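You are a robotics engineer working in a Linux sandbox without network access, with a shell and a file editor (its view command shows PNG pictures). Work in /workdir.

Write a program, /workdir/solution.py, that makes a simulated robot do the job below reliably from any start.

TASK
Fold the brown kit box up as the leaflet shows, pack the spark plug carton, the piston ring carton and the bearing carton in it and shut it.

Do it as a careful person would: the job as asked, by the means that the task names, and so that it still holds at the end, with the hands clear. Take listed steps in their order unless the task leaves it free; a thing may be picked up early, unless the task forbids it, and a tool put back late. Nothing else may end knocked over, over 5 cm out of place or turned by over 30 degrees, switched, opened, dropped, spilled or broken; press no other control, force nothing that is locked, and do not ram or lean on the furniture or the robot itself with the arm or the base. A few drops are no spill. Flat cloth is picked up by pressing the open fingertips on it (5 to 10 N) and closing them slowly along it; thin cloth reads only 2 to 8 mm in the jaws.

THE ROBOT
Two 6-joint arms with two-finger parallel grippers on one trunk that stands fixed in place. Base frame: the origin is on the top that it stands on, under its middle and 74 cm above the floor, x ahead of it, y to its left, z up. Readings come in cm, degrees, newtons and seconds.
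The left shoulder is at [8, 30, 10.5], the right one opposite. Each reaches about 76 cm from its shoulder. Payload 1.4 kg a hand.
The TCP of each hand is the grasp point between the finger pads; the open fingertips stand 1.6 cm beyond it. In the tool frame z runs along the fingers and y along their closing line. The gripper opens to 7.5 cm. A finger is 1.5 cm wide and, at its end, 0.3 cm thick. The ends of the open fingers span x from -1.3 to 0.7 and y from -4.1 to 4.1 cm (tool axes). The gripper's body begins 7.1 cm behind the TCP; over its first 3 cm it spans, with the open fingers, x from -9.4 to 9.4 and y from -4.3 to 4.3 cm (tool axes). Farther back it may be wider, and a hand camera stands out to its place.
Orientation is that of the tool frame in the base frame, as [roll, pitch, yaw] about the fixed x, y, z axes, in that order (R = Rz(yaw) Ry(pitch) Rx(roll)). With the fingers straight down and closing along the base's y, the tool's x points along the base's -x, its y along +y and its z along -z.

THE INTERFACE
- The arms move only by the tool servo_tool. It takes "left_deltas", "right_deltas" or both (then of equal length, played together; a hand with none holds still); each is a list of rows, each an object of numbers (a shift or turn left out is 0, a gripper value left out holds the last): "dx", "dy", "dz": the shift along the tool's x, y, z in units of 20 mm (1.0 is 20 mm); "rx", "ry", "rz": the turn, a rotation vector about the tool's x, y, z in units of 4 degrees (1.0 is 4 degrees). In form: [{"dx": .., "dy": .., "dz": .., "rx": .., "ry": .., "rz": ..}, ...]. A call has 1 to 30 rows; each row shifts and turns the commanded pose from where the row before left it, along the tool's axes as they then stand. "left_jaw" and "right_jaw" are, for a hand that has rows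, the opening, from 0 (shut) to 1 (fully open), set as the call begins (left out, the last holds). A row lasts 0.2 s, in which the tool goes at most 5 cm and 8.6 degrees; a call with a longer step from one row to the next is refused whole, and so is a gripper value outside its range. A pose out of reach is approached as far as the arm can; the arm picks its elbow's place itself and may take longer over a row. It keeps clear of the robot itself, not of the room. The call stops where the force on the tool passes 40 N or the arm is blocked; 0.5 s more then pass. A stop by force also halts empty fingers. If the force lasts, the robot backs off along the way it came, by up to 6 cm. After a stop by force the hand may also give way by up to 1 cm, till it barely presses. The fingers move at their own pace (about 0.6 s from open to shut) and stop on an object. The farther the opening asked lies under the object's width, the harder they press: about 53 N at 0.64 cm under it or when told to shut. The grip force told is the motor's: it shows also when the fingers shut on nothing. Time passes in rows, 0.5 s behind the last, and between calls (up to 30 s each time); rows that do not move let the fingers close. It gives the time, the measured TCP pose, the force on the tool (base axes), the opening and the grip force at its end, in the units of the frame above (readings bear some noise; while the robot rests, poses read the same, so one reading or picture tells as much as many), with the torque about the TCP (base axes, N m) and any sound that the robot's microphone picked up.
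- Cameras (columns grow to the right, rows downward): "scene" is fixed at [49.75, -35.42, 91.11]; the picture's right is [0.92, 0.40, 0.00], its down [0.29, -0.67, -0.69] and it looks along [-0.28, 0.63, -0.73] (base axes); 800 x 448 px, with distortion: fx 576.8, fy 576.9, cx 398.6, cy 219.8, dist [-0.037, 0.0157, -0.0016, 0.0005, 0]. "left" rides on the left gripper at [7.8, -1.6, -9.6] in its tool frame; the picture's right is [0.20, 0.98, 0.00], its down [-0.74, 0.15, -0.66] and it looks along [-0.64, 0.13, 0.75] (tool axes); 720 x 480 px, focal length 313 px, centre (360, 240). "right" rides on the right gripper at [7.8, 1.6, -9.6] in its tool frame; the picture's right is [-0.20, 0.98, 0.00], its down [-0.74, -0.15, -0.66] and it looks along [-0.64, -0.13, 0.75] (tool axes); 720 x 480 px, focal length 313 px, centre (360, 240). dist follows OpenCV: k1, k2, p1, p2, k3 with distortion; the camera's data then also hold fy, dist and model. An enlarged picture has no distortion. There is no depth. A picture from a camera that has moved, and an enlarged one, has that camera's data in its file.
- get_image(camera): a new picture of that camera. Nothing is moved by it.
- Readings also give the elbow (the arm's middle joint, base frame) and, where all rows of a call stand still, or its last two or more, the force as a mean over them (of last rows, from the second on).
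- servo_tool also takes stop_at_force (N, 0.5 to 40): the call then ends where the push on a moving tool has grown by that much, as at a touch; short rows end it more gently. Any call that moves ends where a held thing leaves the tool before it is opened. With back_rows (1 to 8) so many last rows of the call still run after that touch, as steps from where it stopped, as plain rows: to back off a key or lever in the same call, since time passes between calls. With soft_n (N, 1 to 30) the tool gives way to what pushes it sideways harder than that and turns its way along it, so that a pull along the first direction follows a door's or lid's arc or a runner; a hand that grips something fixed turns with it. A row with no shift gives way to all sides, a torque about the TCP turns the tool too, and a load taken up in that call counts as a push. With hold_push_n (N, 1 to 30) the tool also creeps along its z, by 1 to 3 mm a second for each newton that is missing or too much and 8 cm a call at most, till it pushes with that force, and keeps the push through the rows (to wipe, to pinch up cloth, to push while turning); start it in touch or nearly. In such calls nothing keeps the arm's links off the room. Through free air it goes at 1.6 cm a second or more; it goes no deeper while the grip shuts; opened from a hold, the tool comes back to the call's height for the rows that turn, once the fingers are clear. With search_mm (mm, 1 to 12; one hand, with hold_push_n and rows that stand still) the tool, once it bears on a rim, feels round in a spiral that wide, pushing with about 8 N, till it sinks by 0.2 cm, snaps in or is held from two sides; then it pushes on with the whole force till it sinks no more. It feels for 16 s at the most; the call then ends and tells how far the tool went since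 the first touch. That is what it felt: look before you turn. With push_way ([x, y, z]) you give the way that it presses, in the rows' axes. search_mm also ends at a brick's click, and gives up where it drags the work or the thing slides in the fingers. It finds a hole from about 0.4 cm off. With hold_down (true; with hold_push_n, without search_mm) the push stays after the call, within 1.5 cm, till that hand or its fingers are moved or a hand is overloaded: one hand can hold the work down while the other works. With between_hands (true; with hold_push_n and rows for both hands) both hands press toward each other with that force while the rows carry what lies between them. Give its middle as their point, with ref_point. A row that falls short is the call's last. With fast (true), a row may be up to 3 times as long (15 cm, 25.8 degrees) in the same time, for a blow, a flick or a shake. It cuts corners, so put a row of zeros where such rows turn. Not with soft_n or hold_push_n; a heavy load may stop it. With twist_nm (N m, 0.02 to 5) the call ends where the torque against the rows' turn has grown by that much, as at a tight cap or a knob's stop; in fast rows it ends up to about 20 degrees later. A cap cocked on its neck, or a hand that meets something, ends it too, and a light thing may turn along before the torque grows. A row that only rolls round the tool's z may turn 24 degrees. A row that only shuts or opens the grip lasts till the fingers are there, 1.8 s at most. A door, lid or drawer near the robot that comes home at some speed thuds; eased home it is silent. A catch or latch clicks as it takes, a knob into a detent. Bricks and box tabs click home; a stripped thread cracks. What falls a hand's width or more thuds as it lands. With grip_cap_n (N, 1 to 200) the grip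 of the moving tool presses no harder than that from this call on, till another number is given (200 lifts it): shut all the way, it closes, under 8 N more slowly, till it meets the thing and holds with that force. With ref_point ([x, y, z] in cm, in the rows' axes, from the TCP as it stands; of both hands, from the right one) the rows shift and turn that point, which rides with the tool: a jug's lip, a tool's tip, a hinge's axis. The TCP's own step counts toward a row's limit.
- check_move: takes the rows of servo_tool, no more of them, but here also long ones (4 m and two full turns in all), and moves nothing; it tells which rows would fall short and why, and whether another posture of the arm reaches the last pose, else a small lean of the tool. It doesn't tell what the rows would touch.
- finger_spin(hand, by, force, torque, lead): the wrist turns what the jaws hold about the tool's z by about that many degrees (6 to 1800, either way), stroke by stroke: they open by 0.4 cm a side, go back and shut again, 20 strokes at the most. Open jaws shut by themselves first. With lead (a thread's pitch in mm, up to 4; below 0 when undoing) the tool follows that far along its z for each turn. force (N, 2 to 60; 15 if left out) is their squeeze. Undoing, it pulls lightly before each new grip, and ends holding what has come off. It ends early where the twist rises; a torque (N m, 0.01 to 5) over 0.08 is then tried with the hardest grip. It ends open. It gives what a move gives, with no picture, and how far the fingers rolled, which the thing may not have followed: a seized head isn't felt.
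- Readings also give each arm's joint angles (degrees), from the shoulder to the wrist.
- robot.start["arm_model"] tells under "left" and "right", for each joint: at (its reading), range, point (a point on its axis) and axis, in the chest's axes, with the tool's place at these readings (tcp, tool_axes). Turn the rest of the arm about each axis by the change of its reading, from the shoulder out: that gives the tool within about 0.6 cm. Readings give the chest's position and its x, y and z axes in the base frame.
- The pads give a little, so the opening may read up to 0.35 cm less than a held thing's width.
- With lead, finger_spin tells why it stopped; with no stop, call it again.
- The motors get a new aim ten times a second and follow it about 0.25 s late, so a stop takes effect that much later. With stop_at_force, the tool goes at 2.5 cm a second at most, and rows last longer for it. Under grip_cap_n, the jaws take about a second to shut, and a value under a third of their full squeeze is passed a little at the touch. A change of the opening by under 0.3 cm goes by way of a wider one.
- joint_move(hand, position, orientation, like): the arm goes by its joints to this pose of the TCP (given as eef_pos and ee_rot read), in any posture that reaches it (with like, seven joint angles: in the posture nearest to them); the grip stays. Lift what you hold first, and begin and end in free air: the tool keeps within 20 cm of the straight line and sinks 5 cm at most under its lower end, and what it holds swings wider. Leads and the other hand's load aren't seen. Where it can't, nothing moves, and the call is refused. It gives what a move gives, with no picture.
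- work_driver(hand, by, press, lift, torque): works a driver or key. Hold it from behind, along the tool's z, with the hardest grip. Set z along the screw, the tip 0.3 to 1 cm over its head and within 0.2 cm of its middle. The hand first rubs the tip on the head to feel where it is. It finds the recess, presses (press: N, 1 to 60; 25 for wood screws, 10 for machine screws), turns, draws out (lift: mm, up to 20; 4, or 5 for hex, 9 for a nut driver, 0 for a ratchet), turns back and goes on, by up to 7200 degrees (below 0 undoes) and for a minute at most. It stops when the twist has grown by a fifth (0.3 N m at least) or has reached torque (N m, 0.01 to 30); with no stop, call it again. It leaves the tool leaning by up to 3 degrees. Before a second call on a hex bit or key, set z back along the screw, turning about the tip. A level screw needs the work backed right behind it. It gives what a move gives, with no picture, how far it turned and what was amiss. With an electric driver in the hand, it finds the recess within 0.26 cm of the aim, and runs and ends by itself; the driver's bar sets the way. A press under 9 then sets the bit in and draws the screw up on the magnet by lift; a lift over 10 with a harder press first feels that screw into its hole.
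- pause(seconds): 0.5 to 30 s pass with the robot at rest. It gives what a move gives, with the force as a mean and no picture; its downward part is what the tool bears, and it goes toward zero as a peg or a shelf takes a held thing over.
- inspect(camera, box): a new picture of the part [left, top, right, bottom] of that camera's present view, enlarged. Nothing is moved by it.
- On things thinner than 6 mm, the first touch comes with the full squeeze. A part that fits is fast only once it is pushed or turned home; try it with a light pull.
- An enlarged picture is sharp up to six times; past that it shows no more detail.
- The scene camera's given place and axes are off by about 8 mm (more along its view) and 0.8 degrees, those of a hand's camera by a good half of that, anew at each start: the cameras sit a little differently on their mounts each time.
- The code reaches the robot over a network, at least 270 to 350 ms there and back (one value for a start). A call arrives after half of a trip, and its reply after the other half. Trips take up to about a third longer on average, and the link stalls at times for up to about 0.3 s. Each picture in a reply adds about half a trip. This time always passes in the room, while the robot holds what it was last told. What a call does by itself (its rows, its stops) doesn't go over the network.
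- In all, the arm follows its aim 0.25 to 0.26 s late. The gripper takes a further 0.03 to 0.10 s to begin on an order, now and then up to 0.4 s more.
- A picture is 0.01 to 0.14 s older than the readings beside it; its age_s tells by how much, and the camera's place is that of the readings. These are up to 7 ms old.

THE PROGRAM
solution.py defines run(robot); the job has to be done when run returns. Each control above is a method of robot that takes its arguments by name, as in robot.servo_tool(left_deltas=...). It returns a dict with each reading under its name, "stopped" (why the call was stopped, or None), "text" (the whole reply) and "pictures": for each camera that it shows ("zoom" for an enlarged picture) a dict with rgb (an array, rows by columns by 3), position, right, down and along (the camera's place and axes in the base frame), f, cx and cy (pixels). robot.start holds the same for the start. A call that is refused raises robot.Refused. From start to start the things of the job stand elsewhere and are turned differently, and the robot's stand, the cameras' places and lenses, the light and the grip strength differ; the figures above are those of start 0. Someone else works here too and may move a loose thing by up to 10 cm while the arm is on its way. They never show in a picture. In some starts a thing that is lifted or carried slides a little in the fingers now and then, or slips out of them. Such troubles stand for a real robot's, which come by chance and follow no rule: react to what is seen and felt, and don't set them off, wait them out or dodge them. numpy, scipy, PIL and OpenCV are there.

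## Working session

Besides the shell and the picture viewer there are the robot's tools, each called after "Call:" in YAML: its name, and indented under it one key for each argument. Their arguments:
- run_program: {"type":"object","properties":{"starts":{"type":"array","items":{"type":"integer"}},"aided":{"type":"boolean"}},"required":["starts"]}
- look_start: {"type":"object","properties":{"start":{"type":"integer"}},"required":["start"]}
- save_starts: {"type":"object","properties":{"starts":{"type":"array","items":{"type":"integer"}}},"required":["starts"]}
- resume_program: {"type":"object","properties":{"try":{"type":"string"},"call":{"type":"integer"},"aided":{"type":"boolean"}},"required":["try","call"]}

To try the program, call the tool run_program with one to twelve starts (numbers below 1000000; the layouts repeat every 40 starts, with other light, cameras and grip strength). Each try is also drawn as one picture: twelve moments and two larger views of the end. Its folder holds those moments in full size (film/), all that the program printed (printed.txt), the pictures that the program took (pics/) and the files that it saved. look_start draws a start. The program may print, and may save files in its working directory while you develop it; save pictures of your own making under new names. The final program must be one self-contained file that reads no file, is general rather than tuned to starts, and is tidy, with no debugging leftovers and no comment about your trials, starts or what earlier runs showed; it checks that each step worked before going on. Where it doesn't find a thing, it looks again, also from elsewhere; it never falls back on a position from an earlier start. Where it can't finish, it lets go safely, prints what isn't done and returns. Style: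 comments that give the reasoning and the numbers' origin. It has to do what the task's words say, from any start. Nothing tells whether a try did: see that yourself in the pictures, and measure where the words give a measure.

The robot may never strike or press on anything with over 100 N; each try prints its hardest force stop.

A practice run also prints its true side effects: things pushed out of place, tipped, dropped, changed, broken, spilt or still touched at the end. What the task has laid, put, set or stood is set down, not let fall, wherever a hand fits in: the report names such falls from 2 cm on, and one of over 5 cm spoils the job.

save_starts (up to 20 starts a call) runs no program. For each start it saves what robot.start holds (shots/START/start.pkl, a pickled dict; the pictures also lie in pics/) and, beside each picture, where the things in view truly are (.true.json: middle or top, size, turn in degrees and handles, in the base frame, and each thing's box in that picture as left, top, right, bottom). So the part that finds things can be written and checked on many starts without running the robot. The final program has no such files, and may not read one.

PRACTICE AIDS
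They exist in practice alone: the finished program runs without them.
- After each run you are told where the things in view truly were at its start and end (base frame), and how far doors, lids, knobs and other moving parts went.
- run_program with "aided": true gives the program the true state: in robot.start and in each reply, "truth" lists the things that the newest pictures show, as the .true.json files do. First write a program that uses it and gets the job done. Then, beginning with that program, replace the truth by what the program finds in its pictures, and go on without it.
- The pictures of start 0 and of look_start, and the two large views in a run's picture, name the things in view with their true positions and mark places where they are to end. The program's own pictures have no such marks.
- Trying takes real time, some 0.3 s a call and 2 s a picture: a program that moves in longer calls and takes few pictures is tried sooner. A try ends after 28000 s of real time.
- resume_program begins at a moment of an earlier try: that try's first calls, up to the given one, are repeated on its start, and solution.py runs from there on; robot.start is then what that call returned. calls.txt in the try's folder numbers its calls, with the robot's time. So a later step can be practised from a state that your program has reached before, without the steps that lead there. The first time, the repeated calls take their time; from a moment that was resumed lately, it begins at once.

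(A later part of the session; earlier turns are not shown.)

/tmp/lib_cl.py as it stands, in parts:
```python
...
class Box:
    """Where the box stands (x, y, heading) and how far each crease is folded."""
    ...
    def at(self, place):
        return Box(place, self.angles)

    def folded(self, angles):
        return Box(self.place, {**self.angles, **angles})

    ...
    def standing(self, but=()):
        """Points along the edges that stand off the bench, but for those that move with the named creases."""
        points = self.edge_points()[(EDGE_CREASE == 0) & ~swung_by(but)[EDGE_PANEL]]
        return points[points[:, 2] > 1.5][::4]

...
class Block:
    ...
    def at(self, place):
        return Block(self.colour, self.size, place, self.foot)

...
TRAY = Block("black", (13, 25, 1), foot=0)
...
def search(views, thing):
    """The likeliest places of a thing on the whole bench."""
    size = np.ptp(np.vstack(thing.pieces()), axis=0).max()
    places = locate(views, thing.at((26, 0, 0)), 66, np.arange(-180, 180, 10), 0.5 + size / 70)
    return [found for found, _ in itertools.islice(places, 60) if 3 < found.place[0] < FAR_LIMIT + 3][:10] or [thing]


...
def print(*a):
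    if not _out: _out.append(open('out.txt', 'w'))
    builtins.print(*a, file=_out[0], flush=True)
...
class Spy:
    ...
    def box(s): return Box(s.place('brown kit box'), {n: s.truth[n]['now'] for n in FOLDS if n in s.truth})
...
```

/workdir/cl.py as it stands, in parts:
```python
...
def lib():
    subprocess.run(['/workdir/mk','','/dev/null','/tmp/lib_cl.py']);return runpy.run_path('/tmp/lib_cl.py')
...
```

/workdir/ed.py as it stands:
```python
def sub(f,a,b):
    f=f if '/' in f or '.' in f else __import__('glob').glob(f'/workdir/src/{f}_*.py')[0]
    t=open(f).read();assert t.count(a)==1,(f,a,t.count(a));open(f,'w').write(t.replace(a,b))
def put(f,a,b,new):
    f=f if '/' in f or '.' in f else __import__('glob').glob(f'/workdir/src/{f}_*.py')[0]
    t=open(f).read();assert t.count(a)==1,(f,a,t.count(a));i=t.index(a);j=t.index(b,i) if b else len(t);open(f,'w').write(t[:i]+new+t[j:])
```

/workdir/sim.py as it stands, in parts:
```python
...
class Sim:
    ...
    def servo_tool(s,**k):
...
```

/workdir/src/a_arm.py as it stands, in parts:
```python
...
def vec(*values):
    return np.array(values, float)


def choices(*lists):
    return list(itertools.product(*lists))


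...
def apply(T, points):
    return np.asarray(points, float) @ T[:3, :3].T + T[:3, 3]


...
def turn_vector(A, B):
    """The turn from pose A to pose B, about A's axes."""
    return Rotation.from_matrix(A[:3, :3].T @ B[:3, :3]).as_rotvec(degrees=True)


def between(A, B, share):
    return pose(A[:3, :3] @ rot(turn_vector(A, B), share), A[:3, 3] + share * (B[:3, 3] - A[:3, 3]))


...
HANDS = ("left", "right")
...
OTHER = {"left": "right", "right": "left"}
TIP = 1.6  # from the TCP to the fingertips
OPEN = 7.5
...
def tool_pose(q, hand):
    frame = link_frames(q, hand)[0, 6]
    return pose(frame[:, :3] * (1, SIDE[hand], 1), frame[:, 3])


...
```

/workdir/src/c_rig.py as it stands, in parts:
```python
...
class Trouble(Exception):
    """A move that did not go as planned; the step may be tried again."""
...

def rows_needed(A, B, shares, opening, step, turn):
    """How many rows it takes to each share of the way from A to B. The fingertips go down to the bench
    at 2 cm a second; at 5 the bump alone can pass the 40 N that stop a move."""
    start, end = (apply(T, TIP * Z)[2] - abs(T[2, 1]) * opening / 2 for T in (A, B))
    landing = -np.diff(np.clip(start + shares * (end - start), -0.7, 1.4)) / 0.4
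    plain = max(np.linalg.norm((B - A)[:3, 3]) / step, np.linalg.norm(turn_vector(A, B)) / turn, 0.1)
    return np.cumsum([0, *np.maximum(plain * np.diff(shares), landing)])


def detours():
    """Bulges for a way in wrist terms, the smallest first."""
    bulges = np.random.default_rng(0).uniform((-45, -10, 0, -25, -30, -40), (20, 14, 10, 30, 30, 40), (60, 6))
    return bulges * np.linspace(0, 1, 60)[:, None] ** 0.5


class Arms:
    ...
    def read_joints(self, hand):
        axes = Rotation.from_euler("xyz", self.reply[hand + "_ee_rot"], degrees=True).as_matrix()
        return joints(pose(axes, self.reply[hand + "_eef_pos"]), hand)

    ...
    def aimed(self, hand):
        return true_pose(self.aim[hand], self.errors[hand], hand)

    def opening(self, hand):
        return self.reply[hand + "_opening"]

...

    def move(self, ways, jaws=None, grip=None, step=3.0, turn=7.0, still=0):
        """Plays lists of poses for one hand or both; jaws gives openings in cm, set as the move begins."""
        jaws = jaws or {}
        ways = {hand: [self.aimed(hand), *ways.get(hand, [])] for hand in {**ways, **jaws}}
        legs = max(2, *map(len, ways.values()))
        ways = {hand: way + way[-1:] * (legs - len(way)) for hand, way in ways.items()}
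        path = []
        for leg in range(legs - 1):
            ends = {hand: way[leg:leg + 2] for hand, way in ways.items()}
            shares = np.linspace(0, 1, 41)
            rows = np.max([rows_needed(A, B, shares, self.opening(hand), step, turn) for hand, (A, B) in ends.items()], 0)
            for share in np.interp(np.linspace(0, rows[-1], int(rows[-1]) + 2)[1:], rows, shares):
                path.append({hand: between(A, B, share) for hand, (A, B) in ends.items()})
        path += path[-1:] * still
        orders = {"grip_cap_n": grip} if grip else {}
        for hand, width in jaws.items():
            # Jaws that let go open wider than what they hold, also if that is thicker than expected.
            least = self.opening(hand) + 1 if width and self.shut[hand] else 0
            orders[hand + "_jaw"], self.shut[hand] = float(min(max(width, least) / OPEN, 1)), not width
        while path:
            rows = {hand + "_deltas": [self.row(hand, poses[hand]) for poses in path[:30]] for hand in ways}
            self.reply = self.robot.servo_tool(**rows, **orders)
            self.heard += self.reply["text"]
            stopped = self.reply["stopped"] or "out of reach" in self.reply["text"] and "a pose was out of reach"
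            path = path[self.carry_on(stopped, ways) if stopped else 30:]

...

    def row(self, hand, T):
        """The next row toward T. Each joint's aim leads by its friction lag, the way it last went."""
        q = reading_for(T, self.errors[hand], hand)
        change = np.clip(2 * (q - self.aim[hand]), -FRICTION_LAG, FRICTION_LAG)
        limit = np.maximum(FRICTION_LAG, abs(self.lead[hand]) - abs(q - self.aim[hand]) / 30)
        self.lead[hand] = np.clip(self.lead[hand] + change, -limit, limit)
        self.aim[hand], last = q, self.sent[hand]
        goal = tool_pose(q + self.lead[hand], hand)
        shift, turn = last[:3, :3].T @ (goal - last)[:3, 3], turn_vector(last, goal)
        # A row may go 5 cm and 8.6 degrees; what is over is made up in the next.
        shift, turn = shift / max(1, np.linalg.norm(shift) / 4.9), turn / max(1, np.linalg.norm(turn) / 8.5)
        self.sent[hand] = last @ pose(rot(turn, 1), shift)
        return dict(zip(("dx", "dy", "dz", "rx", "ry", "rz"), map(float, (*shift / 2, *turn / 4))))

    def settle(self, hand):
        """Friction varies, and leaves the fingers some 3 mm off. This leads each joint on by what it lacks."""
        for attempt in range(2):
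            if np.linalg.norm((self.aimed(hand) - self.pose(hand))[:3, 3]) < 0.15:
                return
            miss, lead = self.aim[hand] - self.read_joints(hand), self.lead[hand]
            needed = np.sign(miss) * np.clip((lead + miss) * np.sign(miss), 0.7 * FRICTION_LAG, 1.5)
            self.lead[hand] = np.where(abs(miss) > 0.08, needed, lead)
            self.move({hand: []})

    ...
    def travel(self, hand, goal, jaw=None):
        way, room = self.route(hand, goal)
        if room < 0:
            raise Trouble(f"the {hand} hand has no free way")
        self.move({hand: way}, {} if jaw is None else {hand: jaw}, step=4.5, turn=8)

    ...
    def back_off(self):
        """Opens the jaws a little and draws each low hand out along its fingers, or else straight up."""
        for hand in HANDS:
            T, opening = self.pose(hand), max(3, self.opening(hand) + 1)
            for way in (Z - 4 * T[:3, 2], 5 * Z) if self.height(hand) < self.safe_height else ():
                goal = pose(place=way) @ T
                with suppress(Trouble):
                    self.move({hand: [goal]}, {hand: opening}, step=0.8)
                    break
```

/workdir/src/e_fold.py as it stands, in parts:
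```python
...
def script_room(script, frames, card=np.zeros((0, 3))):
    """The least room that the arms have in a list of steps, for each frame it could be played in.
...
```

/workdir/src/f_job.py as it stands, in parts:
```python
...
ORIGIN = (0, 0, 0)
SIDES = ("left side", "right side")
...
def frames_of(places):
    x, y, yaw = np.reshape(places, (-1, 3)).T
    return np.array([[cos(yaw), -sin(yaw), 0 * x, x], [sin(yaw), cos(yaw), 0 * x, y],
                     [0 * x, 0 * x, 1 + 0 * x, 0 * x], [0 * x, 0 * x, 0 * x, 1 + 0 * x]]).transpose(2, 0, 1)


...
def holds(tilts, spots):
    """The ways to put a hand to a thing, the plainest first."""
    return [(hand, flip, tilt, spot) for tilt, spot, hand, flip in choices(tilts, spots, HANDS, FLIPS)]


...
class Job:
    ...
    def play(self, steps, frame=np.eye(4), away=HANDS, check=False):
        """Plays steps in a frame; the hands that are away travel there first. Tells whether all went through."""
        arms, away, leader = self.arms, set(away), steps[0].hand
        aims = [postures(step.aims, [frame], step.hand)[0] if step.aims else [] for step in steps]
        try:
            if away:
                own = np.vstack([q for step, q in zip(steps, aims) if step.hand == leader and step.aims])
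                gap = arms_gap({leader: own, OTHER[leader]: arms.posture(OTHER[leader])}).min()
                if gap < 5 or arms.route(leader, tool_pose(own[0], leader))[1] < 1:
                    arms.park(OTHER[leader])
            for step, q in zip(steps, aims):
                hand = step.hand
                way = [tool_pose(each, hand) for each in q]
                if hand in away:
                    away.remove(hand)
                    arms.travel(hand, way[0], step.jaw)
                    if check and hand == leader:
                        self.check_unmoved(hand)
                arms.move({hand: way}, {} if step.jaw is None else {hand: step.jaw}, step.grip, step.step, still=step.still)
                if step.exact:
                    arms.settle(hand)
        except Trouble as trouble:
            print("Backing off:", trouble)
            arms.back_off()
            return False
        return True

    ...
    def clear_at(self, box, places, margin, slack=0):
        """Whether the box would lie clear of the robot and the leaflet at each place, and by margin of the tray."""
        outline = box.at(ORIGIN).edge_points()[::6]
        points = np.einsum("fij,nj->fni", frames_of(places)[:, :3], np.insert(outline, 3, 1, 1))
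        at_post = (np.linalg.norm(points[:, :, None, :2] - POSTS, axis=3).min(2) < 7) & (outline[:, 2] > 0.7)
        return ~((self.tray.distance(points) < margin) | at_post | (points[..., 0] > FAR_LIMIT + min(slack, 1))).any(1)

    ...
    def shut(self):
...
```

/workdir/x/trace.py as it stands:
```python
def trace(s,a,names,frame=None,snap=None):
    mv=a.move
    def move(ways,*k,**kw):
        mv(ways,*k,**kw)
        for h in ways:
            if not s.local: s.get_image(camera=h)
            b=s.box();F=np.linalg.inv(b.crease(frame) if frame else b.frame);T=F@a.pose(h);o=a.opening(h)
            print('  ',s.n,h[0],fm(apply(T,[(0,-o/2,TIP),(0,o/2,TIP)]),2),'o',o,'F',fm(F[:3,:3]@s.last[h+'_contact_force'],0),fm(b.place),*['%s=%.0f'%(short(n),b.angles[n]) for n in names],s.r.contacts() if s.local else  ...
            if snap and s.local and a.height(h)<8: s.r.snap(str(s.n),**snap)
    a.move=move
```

```bash
cd /workdir && python3 - <<'E'
from ed import *
put('c','    def move(self, ways','    def row(','''    def move(self, hand, way=(), jaw=None, grip=None, step=3.0, turn=7.0, still=0):
        """Leads a hand through a list of poses, by step cm and turn degrees a row at most.
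        Jaw is the opening in cm, set as the move begins."""
        way, path = [self.aimed(hand), *(way or [self.aimed(hand)])], []
        for A, B in zip(way, way[1:]):
            path += [between(A, B, share) for share in row_shares(A, B, self.opening(hand), step, turn)]
        path += path[-1:] * still
        orders = {"grip_cap_n": grip} if grip else {}
        if jaw is not None:
            # Jaws that let go open wider than what they hold, also if that is thicker than expected.
            least = self.opening(hand) + 1 if jaw and self.shut[hand] else 0
            orders[hand + "_jaw"], self.shut[hand] = float(min(max(jaw, least) / OPEN, 1)), not jaw
        while path:
            self.reply = self.robot.servo_tool(**orders, **{hand + "_deltas": [self.row(hand, T) for T in path[:30]]})
            self.heard += self.reply["text"]
            stopped = self.reply["stopped"] or "out of reach" in self.reply["text"] and "a pose was out of reach"
            path = path[self.carry_on(stopped, OTHER[hand]) if stopped else 30:]

    def carry_on(self, stopped, resting):
        """Any stop lets both hands go slack where they are. Card that folds in the jaws can pass for a thing
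        that left them; then the resting hand takes up its load again and the move goes on. Gives the rows done."""
        aim = self.aimed(resting)
        for hand in HANDS:
            self.aim[hand], self.lead[hand] = self.read_joints(hand), np.zeros(6)
            self.sent[hand] = tool_pose(self.aim[hand], hand)
        if "left the tool" not in stopped:
            raise Trouble(stopped)
        self.move(resting, [aim])
        row = re.search(r"row (\\d+)", stopped)
        return int(row[1]) - 1 if row else 30

''')
put('c','def rows_needed','def detours','''def row_shares(A, B, opening, step, turn):
    """The shares of the way from A to B at which its rows end. The fingertips go down to the bench
    at 2 cm a second; at 5 the bump alone can pass the 40 N that stop a move."""
    shares = np.linspace(0, 1, 41)
    start, end = (apply(T, TIP * Z)[2] - abs(T[2, 1]) * opening / 2 for T in (A, B))
    landing = -np.diff(np.clip(start + shares * (end - start), -0.7, 1.4)) / 0.4
    plain = max(np.linalg.norm((B - A)[:3, 3]) / step, np.linalg.norm(turn_vector(A, B)) / turn, 0.1)
    rows = np.cumsum([0, *np.maximum(plain * np.diff(shares), landing)])
    return np.interp(np.linspace(0, rows[-1], int(rows[-1]) + 2)[1:], rows, shares)


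''')
sub('c','self.move({hand: []})','self.move(hand)')
sub('c','self.move({hand: way}, {} if jaw is None else {hand: jaw}, step','self.move(hand, way, jaw, step')
sub('c','self.move({hand: [goal]}, {hand: opening}, step','self.move(hand, [goal], opening, step')
sub('f','arms.move({hand: way}, {} if step.jaw is None else {hand: step.jaw}, step.grip','arms.move(hand, way, step.jaw, step.grip')
sub('x/trace.py','def move(ways,*k,**kw):\n        mv(ways,*k,**kw)\n        for h in ways:','def move(hand,*k,**kw):\n        mv(hand,*k,**kw)\n        for h in [hand]:')
E
cat > t3.py <<'E'
from cl import *
globals().update({k:v for k,v in lib().items() if not k.startswith('__') and k!='print'})
j=Job(None,None);j.tray=TRAY.at((29.5,-31,90));j.tray_hand='right'
def rooms(script,ways,box,out,pl,**k):
    r=np.zeros(len(pl))
    for w in ways:
        s=r<3.5;r[s]=np.maximum(r[s],script_room(script(box,*w,**k),frames_of(pl[s]),box.standing(out)))
    return r
for yaw in range(-180,180,15):
    o=[]
    for name in SIDES:
        b=Box(ORIGIN);pl=vec(*choices(range(12,35,2),range(-24,25,3),[yaw]));pl=pl[j.clear_at(b,pl,4.5)&j.clear_at(b.folded({name:62}),pl,4.5)]
        if not len(pl): o.append('none');continue
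        r1=rooms(pinch_up,holds((0,-10,10),(0,-3,3)),b,[name],pl,name=name);r2=rooms(crease_over,holds((0,-12,12,-20,20),(0,-3,3)),b.folded({name:22}),[name],pl,name=name,top=112)
        r=np.minimum(r1,r2);g=pl[r>min(3,r.max()-.3)];o.append('%.1f n%d/%d x%d..%d y%d..%d'%(r.max(),(r>2.5).sum(),len(pl),g[:,0].min(),g[:,0].max(),g[:,1].min(),g[:,1].max()))
    print(yaw,*o,sep=' | ')
E
time python3 t3.py
```

```text
-180 | 1.4 n0/45 x12..12 y12..15 | 0.0 n0/15 x24..28 y12..24
-165 | 2.7 n1/35 x14..14 y12..12 | none
-150 | 5.0 n9/30 x12..20 y9..12 | 0.0 n0/4 x12..20 y9..18
-135 | 5.5 n10/21 x14..18 y6..12 | 0.0 n0/10 x12..18 y9..21
-120 | none | 0.0 n0/6 x12..14 y15..21
-105 | 1.3 n0/4 x12..14 y0..3 | 0.0 n0/6 x12..14 y18..24
-90 | 2.2 n0/6 x14..14 y-3..-3 | 1.1 n0/9 x14..14 y0..0
-75 | 0.1 n0/5 x12..14 y0..6 | 1.4 n0/12 x14..14 y-3..6
-60 | 0.0 n0/2 x12..14 y6..6 | 2.3 n0/15 x14..14 y15..15
-45 | 0.0 n0/1 x18..18 y9..9 | 3.9 n17/36 x14..18 y0..18
-30 | 0.0 n0/1 x20..20 y12..12 | 5.6 n31/46 x12..20 y-3..18
-15 | 0.0 n0/16 x20..24 y0..21 | 4.3 n23/63 x12..18 y0..15
0 | 0.0 n0/32 x20..28 y0..24 | 1.7 n0/81 x12..12 y0..12
15 | 0.9 n0/20 x26..26 y18..18 | 4.8 n13/72 x12..16 y0..9
30 | 2.8 n2/22 x26..26 y0..3 | 5.6 n31/72 x12..24 y0..12
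45 | 2.9 n5/30 x24..26 y0..6 | 5.5 n39/62 x14..26 y0..15
60 | 2.6 n1/26 x24..24 y0..0 | 5.8 n27/37 x16..24 y0..18
75 | 3.3 n6/48 x24..24 y24..24 | 4.5 n18/36 x20..24 y3..21
90 | 3.3 n7/65 x20..22 y6..6 | 4.2 n10/33 x24..26 y9..24
105 | 3.5 n14/60 x18..24 y-3..12 | 2.9 n2/22 x22..24 y-3..-3
120 | 4.5 n23/61 x16..24 y-3..18 | 2.1 n0/15 x24..24 y3..3
135 | 5.5 n29/56 x14..24 y0..21 | 0.4 n0/10 x24..24 y6..6
150 | 4.9 n27/49 x12..24 y6..18 | 0.0 n0/13 x20..26 y9..21
165 | 4.0 n8/41 x12..16 y9..15 | 0.0 n0/11 x22..26 y12..24
real	1m25.606s
user	1m25.191s
sys	0m0.567s
```

```bash
cd /workdir && grep -n -A32 "^def slide(" old/src8/e_fold.py; grep -n -A24 "def move_box" old/src8/f_job.py; sed -n 1,200p sim.py | cut -c1-260 | head -120
```

```text
268:def slide(gripping, frames):
269-    """Takes hold of a thing in three steps and slides it through these frames, against 1 to 2 N of friction."""
270-    over, onto, grip = gripping
271-    hand, held = onto.hand, onto.aims[-1]
272-    return [step._replace(aims=[moved(aim, frames[0]) for aim in step.aims]) for step in gripping] + [
273-        Step(hand, [moved(held, frame, 1.5 * way) for frame, way in zip(frames, headings(held, frames))], step=2.5, still=1),
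274-        Step(hand, [moved(held, frames[-1], 0 * Z)], jaw=3, still=1),
275-        Step(hand, [moved(over.aims[0], frames[-1])])]
276-
277-
278-def slide_box(box, hand, flip, tilt, name, frames):
279-    return slide(grip_wall(box, hand, flip, tilt, 0, name), frames)
280-
281-
282-def slide_tray(hand, flip, tilt, spot, frames):
283-    """The rim stands only 6 mm over the tray's floor, so the inner fingertip rests on that as the jaws shut."""
284-    hold = Hold(planar(*spot), flip, tilt)
285-    return slide([Step(hand, [hold.at(0, 0, 4)], jaw=3.2),
286-                  Step(hand, [hold.at(0, 0, 0.35, push=-4 * Z)], step=1.2),
287-                  Step(hand, [], jaw=0, grip=200, still=3)], frames)
288-
289-
290-def headings(aim, frames):
291-    ways = np.gradient([(frame @ aim.pose)[:3, 3] for frame in frames], axis=0)
292-    return ways / np.hypot(np.linalg.norm(ways, axis=1), 0.3)[:, None]
293-
294-
295-def drag(hand, flip, tilt, spot, frames):
296-    """Slides a flat thing through these frames under the open fingertips, which stand along its y.
297-    They hold on it with a friction of about 1, and it on the bench with about 0.4."""
298-    hold, press = Hold(pose(rot(Z, 90), spot), flip, tilt), 14
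299-    down = hold.at(0, 0, -0.2, push=-press * Z)
300-    return [Step(hand, [moved(hold.at(0, 0, 4), frames[0])], jaw=OPEN),
134:    def move_box(self, goal):
135-        for attempt in range(8):
136-            if attempt and is_near(self.box.place, goal, 3, 7):
137-                return
138-            box, places = self.box.at(ORIGIN), self.way_to(goal)[1]
139-            if walls := [name for name in ("left side", "right side") if box.angles[name] > 60]:
140-                steps, end = plan_slide(partial(slide_box, box), holds((0, 20, -20), walls), places)
141-            else:
142-                # On a small panel the bench rubs close under the fingers, so they can turn the blank too.
143-                spots = [(x * s, y, CARD) for x, y, panel in ((11.8, 7.2, "side"), (11.8, -7.2, "side"), (10.4, 19.3, "lid wing"))
144-                         for s, side in ((-1, "left"), (1, "right")) if box.angles[f"{side} {panel}"] < 10]
145-                steps, end = plan_slide(drag, holds((0, 20, -20), spots), places)
146-            self.play(steps, check=self.check_unmoved)
147-            self.look(place=end)
148-
149-    def move_tray(self, goal):
150-        for attempt in range(6):
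151-            if is_near(self.tray.place, goal, 2, 8):
152-                return
153-            tray = self.tray
154-            cartons = np.vstack([carton.pieces(7)[0] for carton in self.cartons.values()])
155-            ways = holds((0, 12, -12), choices((6.3, -6.3), (0, -7, 7), [0]) + choices([0], (12.3, -12.3), [90]))
156-            rooms = [finger_room(slide_tray(*way, [tray.frame] * 2)[1].aims[0].pose, 3.2, cartons) for way in ways]
157-            ways = [way for way, room in zip(ways, rooms) if room >= min(0.6, np.median(rooms))]
158-            steps, end = plan_slide(slide_tray, ways, slide_way(tray, goal, wrap(goal[2] - tray.place[2]), 12))
"""local replica: python3 sim.py START [solution.py]"""
import mujoco,numpy as np,json,glob,sys,os,runpy,cv2,pickle,collections
from scipy.spatial.transform import Rotation as Rot
from kin import ik,fk
import plan
S=lambda *a:' '.join('%.6f'%(v/100) for v in np.ravel(a))
SD={'left':1,'right':-1}
def model(box,tray,mu=.8,mf=1.,kc=.02):
    meshes=[];H={}
    def prism(name,P,o):
        P=np.array(P,float)-o
        if len(P)==2: return f'<geom name="{name}" class="card" type="box" pos="{S(*P.mean(0),0)}" size="{S(*abs(P[1]-P[0])/2,.15)}"/>'
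        meshes.append(f'<mesh name="{name}" vertex="{S([[*p,z] for p in P for z in(-.15,.15)])}"/>');return f'<geom name="{name}" class="card" type="mesh" mesh="{name}"/>'
    def panel(name,o,po,axis,P,length,kids=''):
        H[name]=length
        return f'<body name="{name}" pos="{S(o[0]-po[0],o[1]-po[1],0)}"><joint name="{name}" axis="{axis}" stiffness="{kc*length}" damping="{.0004*length}" armature="{3e-6*length}" frictionloss="{.048*kc*length}" solimpfriction=".999 .9999 .001" solreffriction
    b=''.join(prism(f'base{i}',P,(0,0)) for i,P in enumerate(([(-9.15,-6.03),(9.15,6.9)],[(-9.15,-6.9),(9.15,-6.48)])));wings=''
    for n,s in(('left',-1),('right',1)):
        o=(9.15*s,0)
        ears=''.join(panel(f'{n} {m} ear',(9.15*s,6.57*t),o,f'{t} 0 0',np.array([(10,6.57),(9.4,7.3),(9.4,12.55),(13.25,12.55),(14.3,10.55),(14.3,6.57)])*(s,t),4.9) for m,t in(('front',-1),('back',1)))
        b+=panel(n+' side',o,(0,0),f'0 {-s} 0',[(9.15*s,-6.57),(14.46*s,6.57)],13.1,ears)
        wings+=panel(n+' lid wing',(8.68*s,18),(0,12.22),f'0 {-s} 0',np.array([(8.7,12.9),(10.3,13.7),(11.7,15.2),(13.2,17.8),(13.2,22.55),(8.7,24.3)])*(s,1),11.4)
    b+=panel('front wall',(0,-6.9),(0,0),'-1 0 0',[(-9.25,-6.9),(9.25,-12.21)],18.4,panel('wall top',(0,-12.21),(0,-6.9),'-1 0 0',[(-8.85,-12.21),(8.85,-12.88)],17.7,panel('inner wall',(0,-12.88),(0,-12.21),'-1 0 0',[(-8.82,-12.88),(8.82,-12.88),(8.55,-17.95),
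    b+=panel('back wall',(0,6.9),(0,0),'1 0 0',[(-9.15,6.9),(9.15,12.22)],18.3,panel('lid',(0,12.22),(0,6.9),'1 0 0',[(-8.68,12.22),(8.68,25.02)],17.6,wings+panel('lid flap',(0,25.02),(0,12.22),'1 0 0',[(-8.2,25.02),(8.2,25.02),(7.05,29.5),(-7.05,29.5)],16.4))
    w=f'<body name="base" pos="{S(box[0],box[1],.15)}" euler="0 0 {box[2]}"><freejoint name="base"/>{b}</body>'
    rim=''.join(f'<geom type="box" pos="{S(x,y,.5)}" size="{S(a,c,.5)}" mass=".02" rgba=".2 .2 .2 1"/>' for x,y,a,c in((6.35,0,.15,12.5),(-6.35,0,.15,12.5),(0,12.35,6.5,.15),(0,-12.35,6.5,.15)))
    w+=f'<body name="spares tray" pos="{S(tray[0],tray[1],0)}" euler="0 0 {tray[2]}"><freejoint/><geom type="box" pos="0 0 .002" size=".065 .125 .002" mass=".1" rgba=".2 .2 .2 1"/>{rim}</body>'
    a=np.radians(tray[2])
    for n,y,sz,c in(('spark plug',8.2,(8.6,2.2,2.2),'1 1 0'),('piston ring',.4,(5.6,5.6,1.7),'0 0 1'),('bearing',-8,(4.4,3.4,2),'0 1 0')):
        w+=f'<body name="{n} carton" pos="{S(tray[0]-y*np.sin(a),tray[1]+y*np.cos(a),.4+sz[2]/2)}" euler="0 0 {tray[2]}"><freejoint/><geom type="box" size="{S(np.array(sz)/2)}" mass=".06" rgba="{c} 1"/></body>'
    eq=act=''
    for k in(1,-1): meshes.append(f'<mesh name="f{k}" vertex="{S([(x,k*y,1.6-z) for x,t,z in((.6,.3,0),(-.6,.3,0),(.7,1.7,5.6),(-5.6,1,5.6),(-2,2,5.6),(.7,2.2,8.7),(-6.5,2.2,8.7)) for y in(0,t)])}"/>')
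    for h,s in SD.items():
        def link(i,pos,ax,m,com,fr,kids):
            sp=''.join(f'<geom class="arm" size="{S(p[3])}" pos="{S(p[:3]*(1,s,1)+((4.4,0,16.6) if i==6 else 0))}"/>' for p in plan.P[plan.L==i] if not(i==6 and p[2]>-6))
            return f'<body name="{h}{i}" pos="{S(pos)}" gravcomp="1"><joint name="{h}{i}" axis="{ax}" armature="{.032 if i<4 else .002}" frictionloss="{fr}" damping="{5 if i<4 else 1.5}" solimpfriction=".99 .999 .001"/><inertial pos="{S(com)}" mass="{m}" diagi
        f=''.join(f'<body name="{h} finger{k}" pos=".044 0 .166" gravcomp="1"><joint name="{h}f{k}" type="slide" axis="0 {k} 0" range="0 .0375" armature="1" damping="30" solreflimit=".005 1"/><geom class="arm" type="mesh" mesh="f{k}" mass=".07" priority="2" fr
        e=np.radians(13.76)
        w+=link(1,(6,30*s,10.5),'0 0 1',.3,(0,0,0),.45,link(2,(2,0,0),'0 1 0',1.4,(0,0,13),.7,link(3,(0,0,26.4),'0 1 0',1,(-5,0,12),.8,link(4,(-25.23*np.sin(e),0,25.23*np.cos(e)),'0 1 0',.45,(-4,0,6),.1,link(5,(0,0,7.4),'-1 0 0',.4,(0,0,1),.06,link(6,(0,0,0),'
        eq+=f'<joint joint1="{h}f1" joint2="{h}f-1" solref=".004 1" solimp=".99 .999 .001"/>'
        act+=''.join(f'<position joint="{h}{i}" kp="{80 if i<4 else 10}"/>' for i in range(1,7))+f'<position joint="{h}f1" kp="30000" kv="300" forcerange="-80 80"/>'
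    eq+=''.join(f'<joint name="{n}" joint1="{n}" polycoef="1.5708 0 0 0 0" active="false" solref=".005 1" solimp=".99 .999 .001"/>' for n in('front wall','wall top','inner wall'))
    xml=f'''<mujoco><option timestep=".002" cone="elliptic" impratio="10" integrator="implicitfast" noslip_iterations="2"><flag multiccd="enable"/></option><default><geom friction=".4" solref=".005 1" solimp=".98 .999 .001" contype="1" conaffinity="3"/><defaul
<asset>{''.join(meshes)}</asset><worldbody><geom type="plane" size="1 1 1" priority="1" rgba=".5 .55 .5 1"/><geom class="arm" type="cylinder" size=".022 .3" pos="0 0 .31"/>{w}</worldbody><equality>{eq}</equality><actuator>{act}</actuator></mujoco>'''
    return mujoco.MjModel.from_xml_string(xml),H
def layout(n):
    T={}
    for f in glob.glob(f'/workdir/shots/{n%40}/pics/*.true.json'):
        for t in json.load(open(f))['things']: T[t['name']]=t
    g=lambda k:(*T[k]['centre'][:2],T[k]['yaw']) if k in T else (25,45,0)
    return g('brown kit box'),g('spares tray')
class Sim:
    class Refused(Exception):pass
    def __init__(s,box,tray,err=0,seed=0,**k):
        s.m,s.len=model(box,tray,**k);s.H=list(s.len);s.kc=k.get('kc',.02);s.peak=np.zeros(len(s.H));m=s.m;s.ji=[m.joint(n).id for n in s.H];s.d=d=mujoco.MjData(m);s.hi=np.array([m.joint(n).qposadr[0] for n in s.H]);s.rng=np.random.default_rng(seed)
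        s.qi={h:[m.joint(f'{h}{i}').qposadr[0] for i in range(1,7)] for h in SD};s.ci={'left':0,'right':7};s.cmd={};s.jaw={h:1 for h in SD}
        s.off={h:s.rng.normal(0,1,3)*err*(1,1,.6) if 0 else s.rng.normal(0,1,3)*err*np.array([1,1,.6]) for h in SD}
        for h in SD:
            s.cmd[h]=fk(np.array([.5,25.3,76.8,78.6,89.6,.6]),SD[h]);d.qpos[s.qi[h]]=d.ctrl[s.ci[h]:s.ci[h]+6]=s.toq(s.cmd[h],h)
            d.joint(h+'f1').qpos=d.joint(h+'f-1').qpos=d.ctrl[s.ci[h]+6]=.0375
        s.frames=[];s.touch=collections.Counter();s.snd='';s.worst=9;s.wait(.1);s.start=s.rep()
    def toq(s,T,h):
        T=T.copy();T[:3,3]+=s.off[h];q=np.radians(ik(T,SD[h])[0]);k=SD[h];return np.array([-q[0]*k,q[1],q[2],q[3],k*(q[4]-np.pi/2),-k*q[5]])
    def read(s,h):
        q=np.degrees(s.d.qpos[s.qi[h]]);k=SD[h];q=np.array([-q[0]*k,q[1],q[2],q[3],90+k*q[4],-k*q[5]]);T=fk(q,k);T[:3,3]-=s.off[h];return T,q
    def wait(s,t,goal={}):
        m,d=s.m,s.d;n=max(1,round(t/.02));c0=d.ctrl.copy()
        for i in range(n):
            for h in SD:
                c=s.ci[h]
                if h in goal: d.ctrl[c:c+6]=c0[c:c+6]+(goal[h]-c0[c:c+6])*(i+1)/n
                x=d.joint(h+'f1').qpos[0];lim=m.actuator_forcerange[c+6,1]/30000+.0012
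                d.ctrl[c+6]=np.clip(d.ctrl[c+6]+np.clip((s.jaw[h]*.0375 if s.jaw[h] else -.003)-d.ctrl[c+6],-.0012,.0012),x-lim,x+lim)
            mujoco.mj_step(m,d,10)
            a=np.degrees(d.qpos[s.hi]);r=np.degrees(m.qpos_spring[s.hi])
            s.peak=np.maximum(s.peak,abs(a));el=19+.32*np.maximum(s.peak,28);Ty=s.kc*.575*np.array([s.len[n] for n in s.H])*(1+.25*np.clip((70-s.peak)/40,0,1))
            r=r+np.maximum(a-el-r,0)*.01;r=np.where(a>-12,np.clip(r,a-el*1.15,np.maximum(a+16,0)),np.minimum(r,a+28))
            m.qpos_spring[s.hi]=np.radians(r);m.jnt_stiffness[s.ji]=Ty/np.radians(el)
            if not s.__dict__.get('clicked'):
                g=lambda n:np.degrees(d.joint(n).qpos[0]);f,t,w=g('front wall'),g('wall top'),g('inner wall')
                if f>83 and f+t+w>267 and t>78: s.clicked=1;s.snd='\nsound: click'
            if i%5==4:
                for j,c in enumerate(d.contact):
                    f=np.zeros(6);mujoco.mj_contactForce(m,d,j,f);a,b=sorted(m.body(m.geom_bodyid[g]).name for g in c.geom)
                    if (a[-1].isdigit() and 'finger' not in a or b[-1].isdigit() and 'finger' not in b) and f[0]>.05: s.touch[a,b]=max(s.touch[a,b],round(float(f[0]),1))
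    def contacts(s):
        m,d=s.m,s.d;o=collections.Counter()
        for j,c in enumerate(d.contact):
            f=np.zeros(6);mujoco.mj_contactForce(m,d,j,f);o['/'.join(sorted(m.body(m.geom_bodyid[g]).name for g in c.geom))]+=f[0]
        return {k:round(float(v),1) for k,v in o.items() if v>.3 and 'world' not in k and 'tray' not in k}
    def rep(s,text=''):
        m,d=s.m,s.d;r=dict(stopped=None,clock=d.time,pictures={},truth=[])
        if s.touch: text+='\nARM TOUCH '+str(dict(s.touch));s.touch.clear()
        r['text']='clock'+text+s.snd;s.snd=''
        for h in SD:
            T,q=s.read(h);jp,jr=np.zeros((2,3,m.nv));mujoco.mj_jac(m,d,jp,jr,T[:3,3]/100,m.body(h+'6').id);dof=[m.joint(f'{h}{i}').dofadr[0] for i in range(1,7)];c=s.ci[h]
            F=-np.linalg.solve(np.r_[jp,jr][:,dof].T,d.actuator_force[c:c+6])
            r.update({h+'_eef_pos':T[:3,3].round(2).tolist(),h+'_ee_rot':Rot.from_matrix(T[:3,:3]).as_euler('xyz',degrees=True).round(1).tolist(),h+'_contact_force':F[:3].round(1).tolist(),h+'_ft_torque':F[3:].round(2).tolist(),h+'_opening':round(float(d.joint
        for n in['base','spares tray','spark plug carton','piston ring carton','bearing carton']:
            R=d.body(n).xmat.reshape(3,3);r['truth'].append(dict(name=n.replace('base','brown kit box'),centre=(d.body(n).xpos*100).round(1).tolist(),yaw=round(float(np.degrees(np.arctan2(R[1,0],R[0,0])))),tilt=round(float(np.degrees(np.arccos(min(1,R[2,2]))))
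        r['truth']+=[dict(name='brown kit box '+n,now=round(float(np.degrees(d.qpos[i])),1)) for n,i in zip(s.H,s.hi)]
        return r
    def servo_tool(s,**k):
        hs=[h for h in SD if h+'_deltas' in k];s.wait(.15);text='';worst=(.5,'')
        for h in hs:
            s.jaw[h]=k.get(h+'_jaw',s.jaw[h])
            if 'grip_cap_n' in k: s.m.actuator_forcerange[s.ci[h]+6]=np.array([-2,2])*min(42,k['grip_cap_n'])
        assert len(k[hs[0]+'_deltas'])<=30
        for i in range(len(k[hs[0]+'_deltas'])):
            for h in hs:
                r=k[h+'_deltas'][i];D=np.eye(4);D[:3,3]=[2*r.get(a,0) for a in('dx','dy','dz')];v=[4*r.get(a,0) for a in('rx','ry','rz')];D[:3,:3]=Rot.from_rotvec(v,degrees=True).as_matrix()
                if np.linalg.norm(v)>8.6 or np.linalg.norm(D[:3,3])>5: raise s.Refused('row too long')
                s.cmd[h]=s.cmd[h]@D;mg,q=plan.margins([s.cmd[h]],SD[h]);ap=plan.apart([s.cmd['left']],[s.cmd['right']])[0]
                worst=min(worst,(min(mg.min(),ap),f'\nTIGHT {h} row {i} q{q[0].round()} joint,reach,own {mg[0].round(1)} apart {ap:.1f}'))
                if mg[0,:2].min()<0: text='\n'+h+' hand out of reach'
            if text:
                for h in hs: s.cmd[h]=s.read(h)[0]
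                break
            s.wait(.2,{h:s.toq(s.cmd[h],h) for h in hs})
        s.wait(.25);r=s.rep(text+worst[1]);s.wait(.15);return r
```

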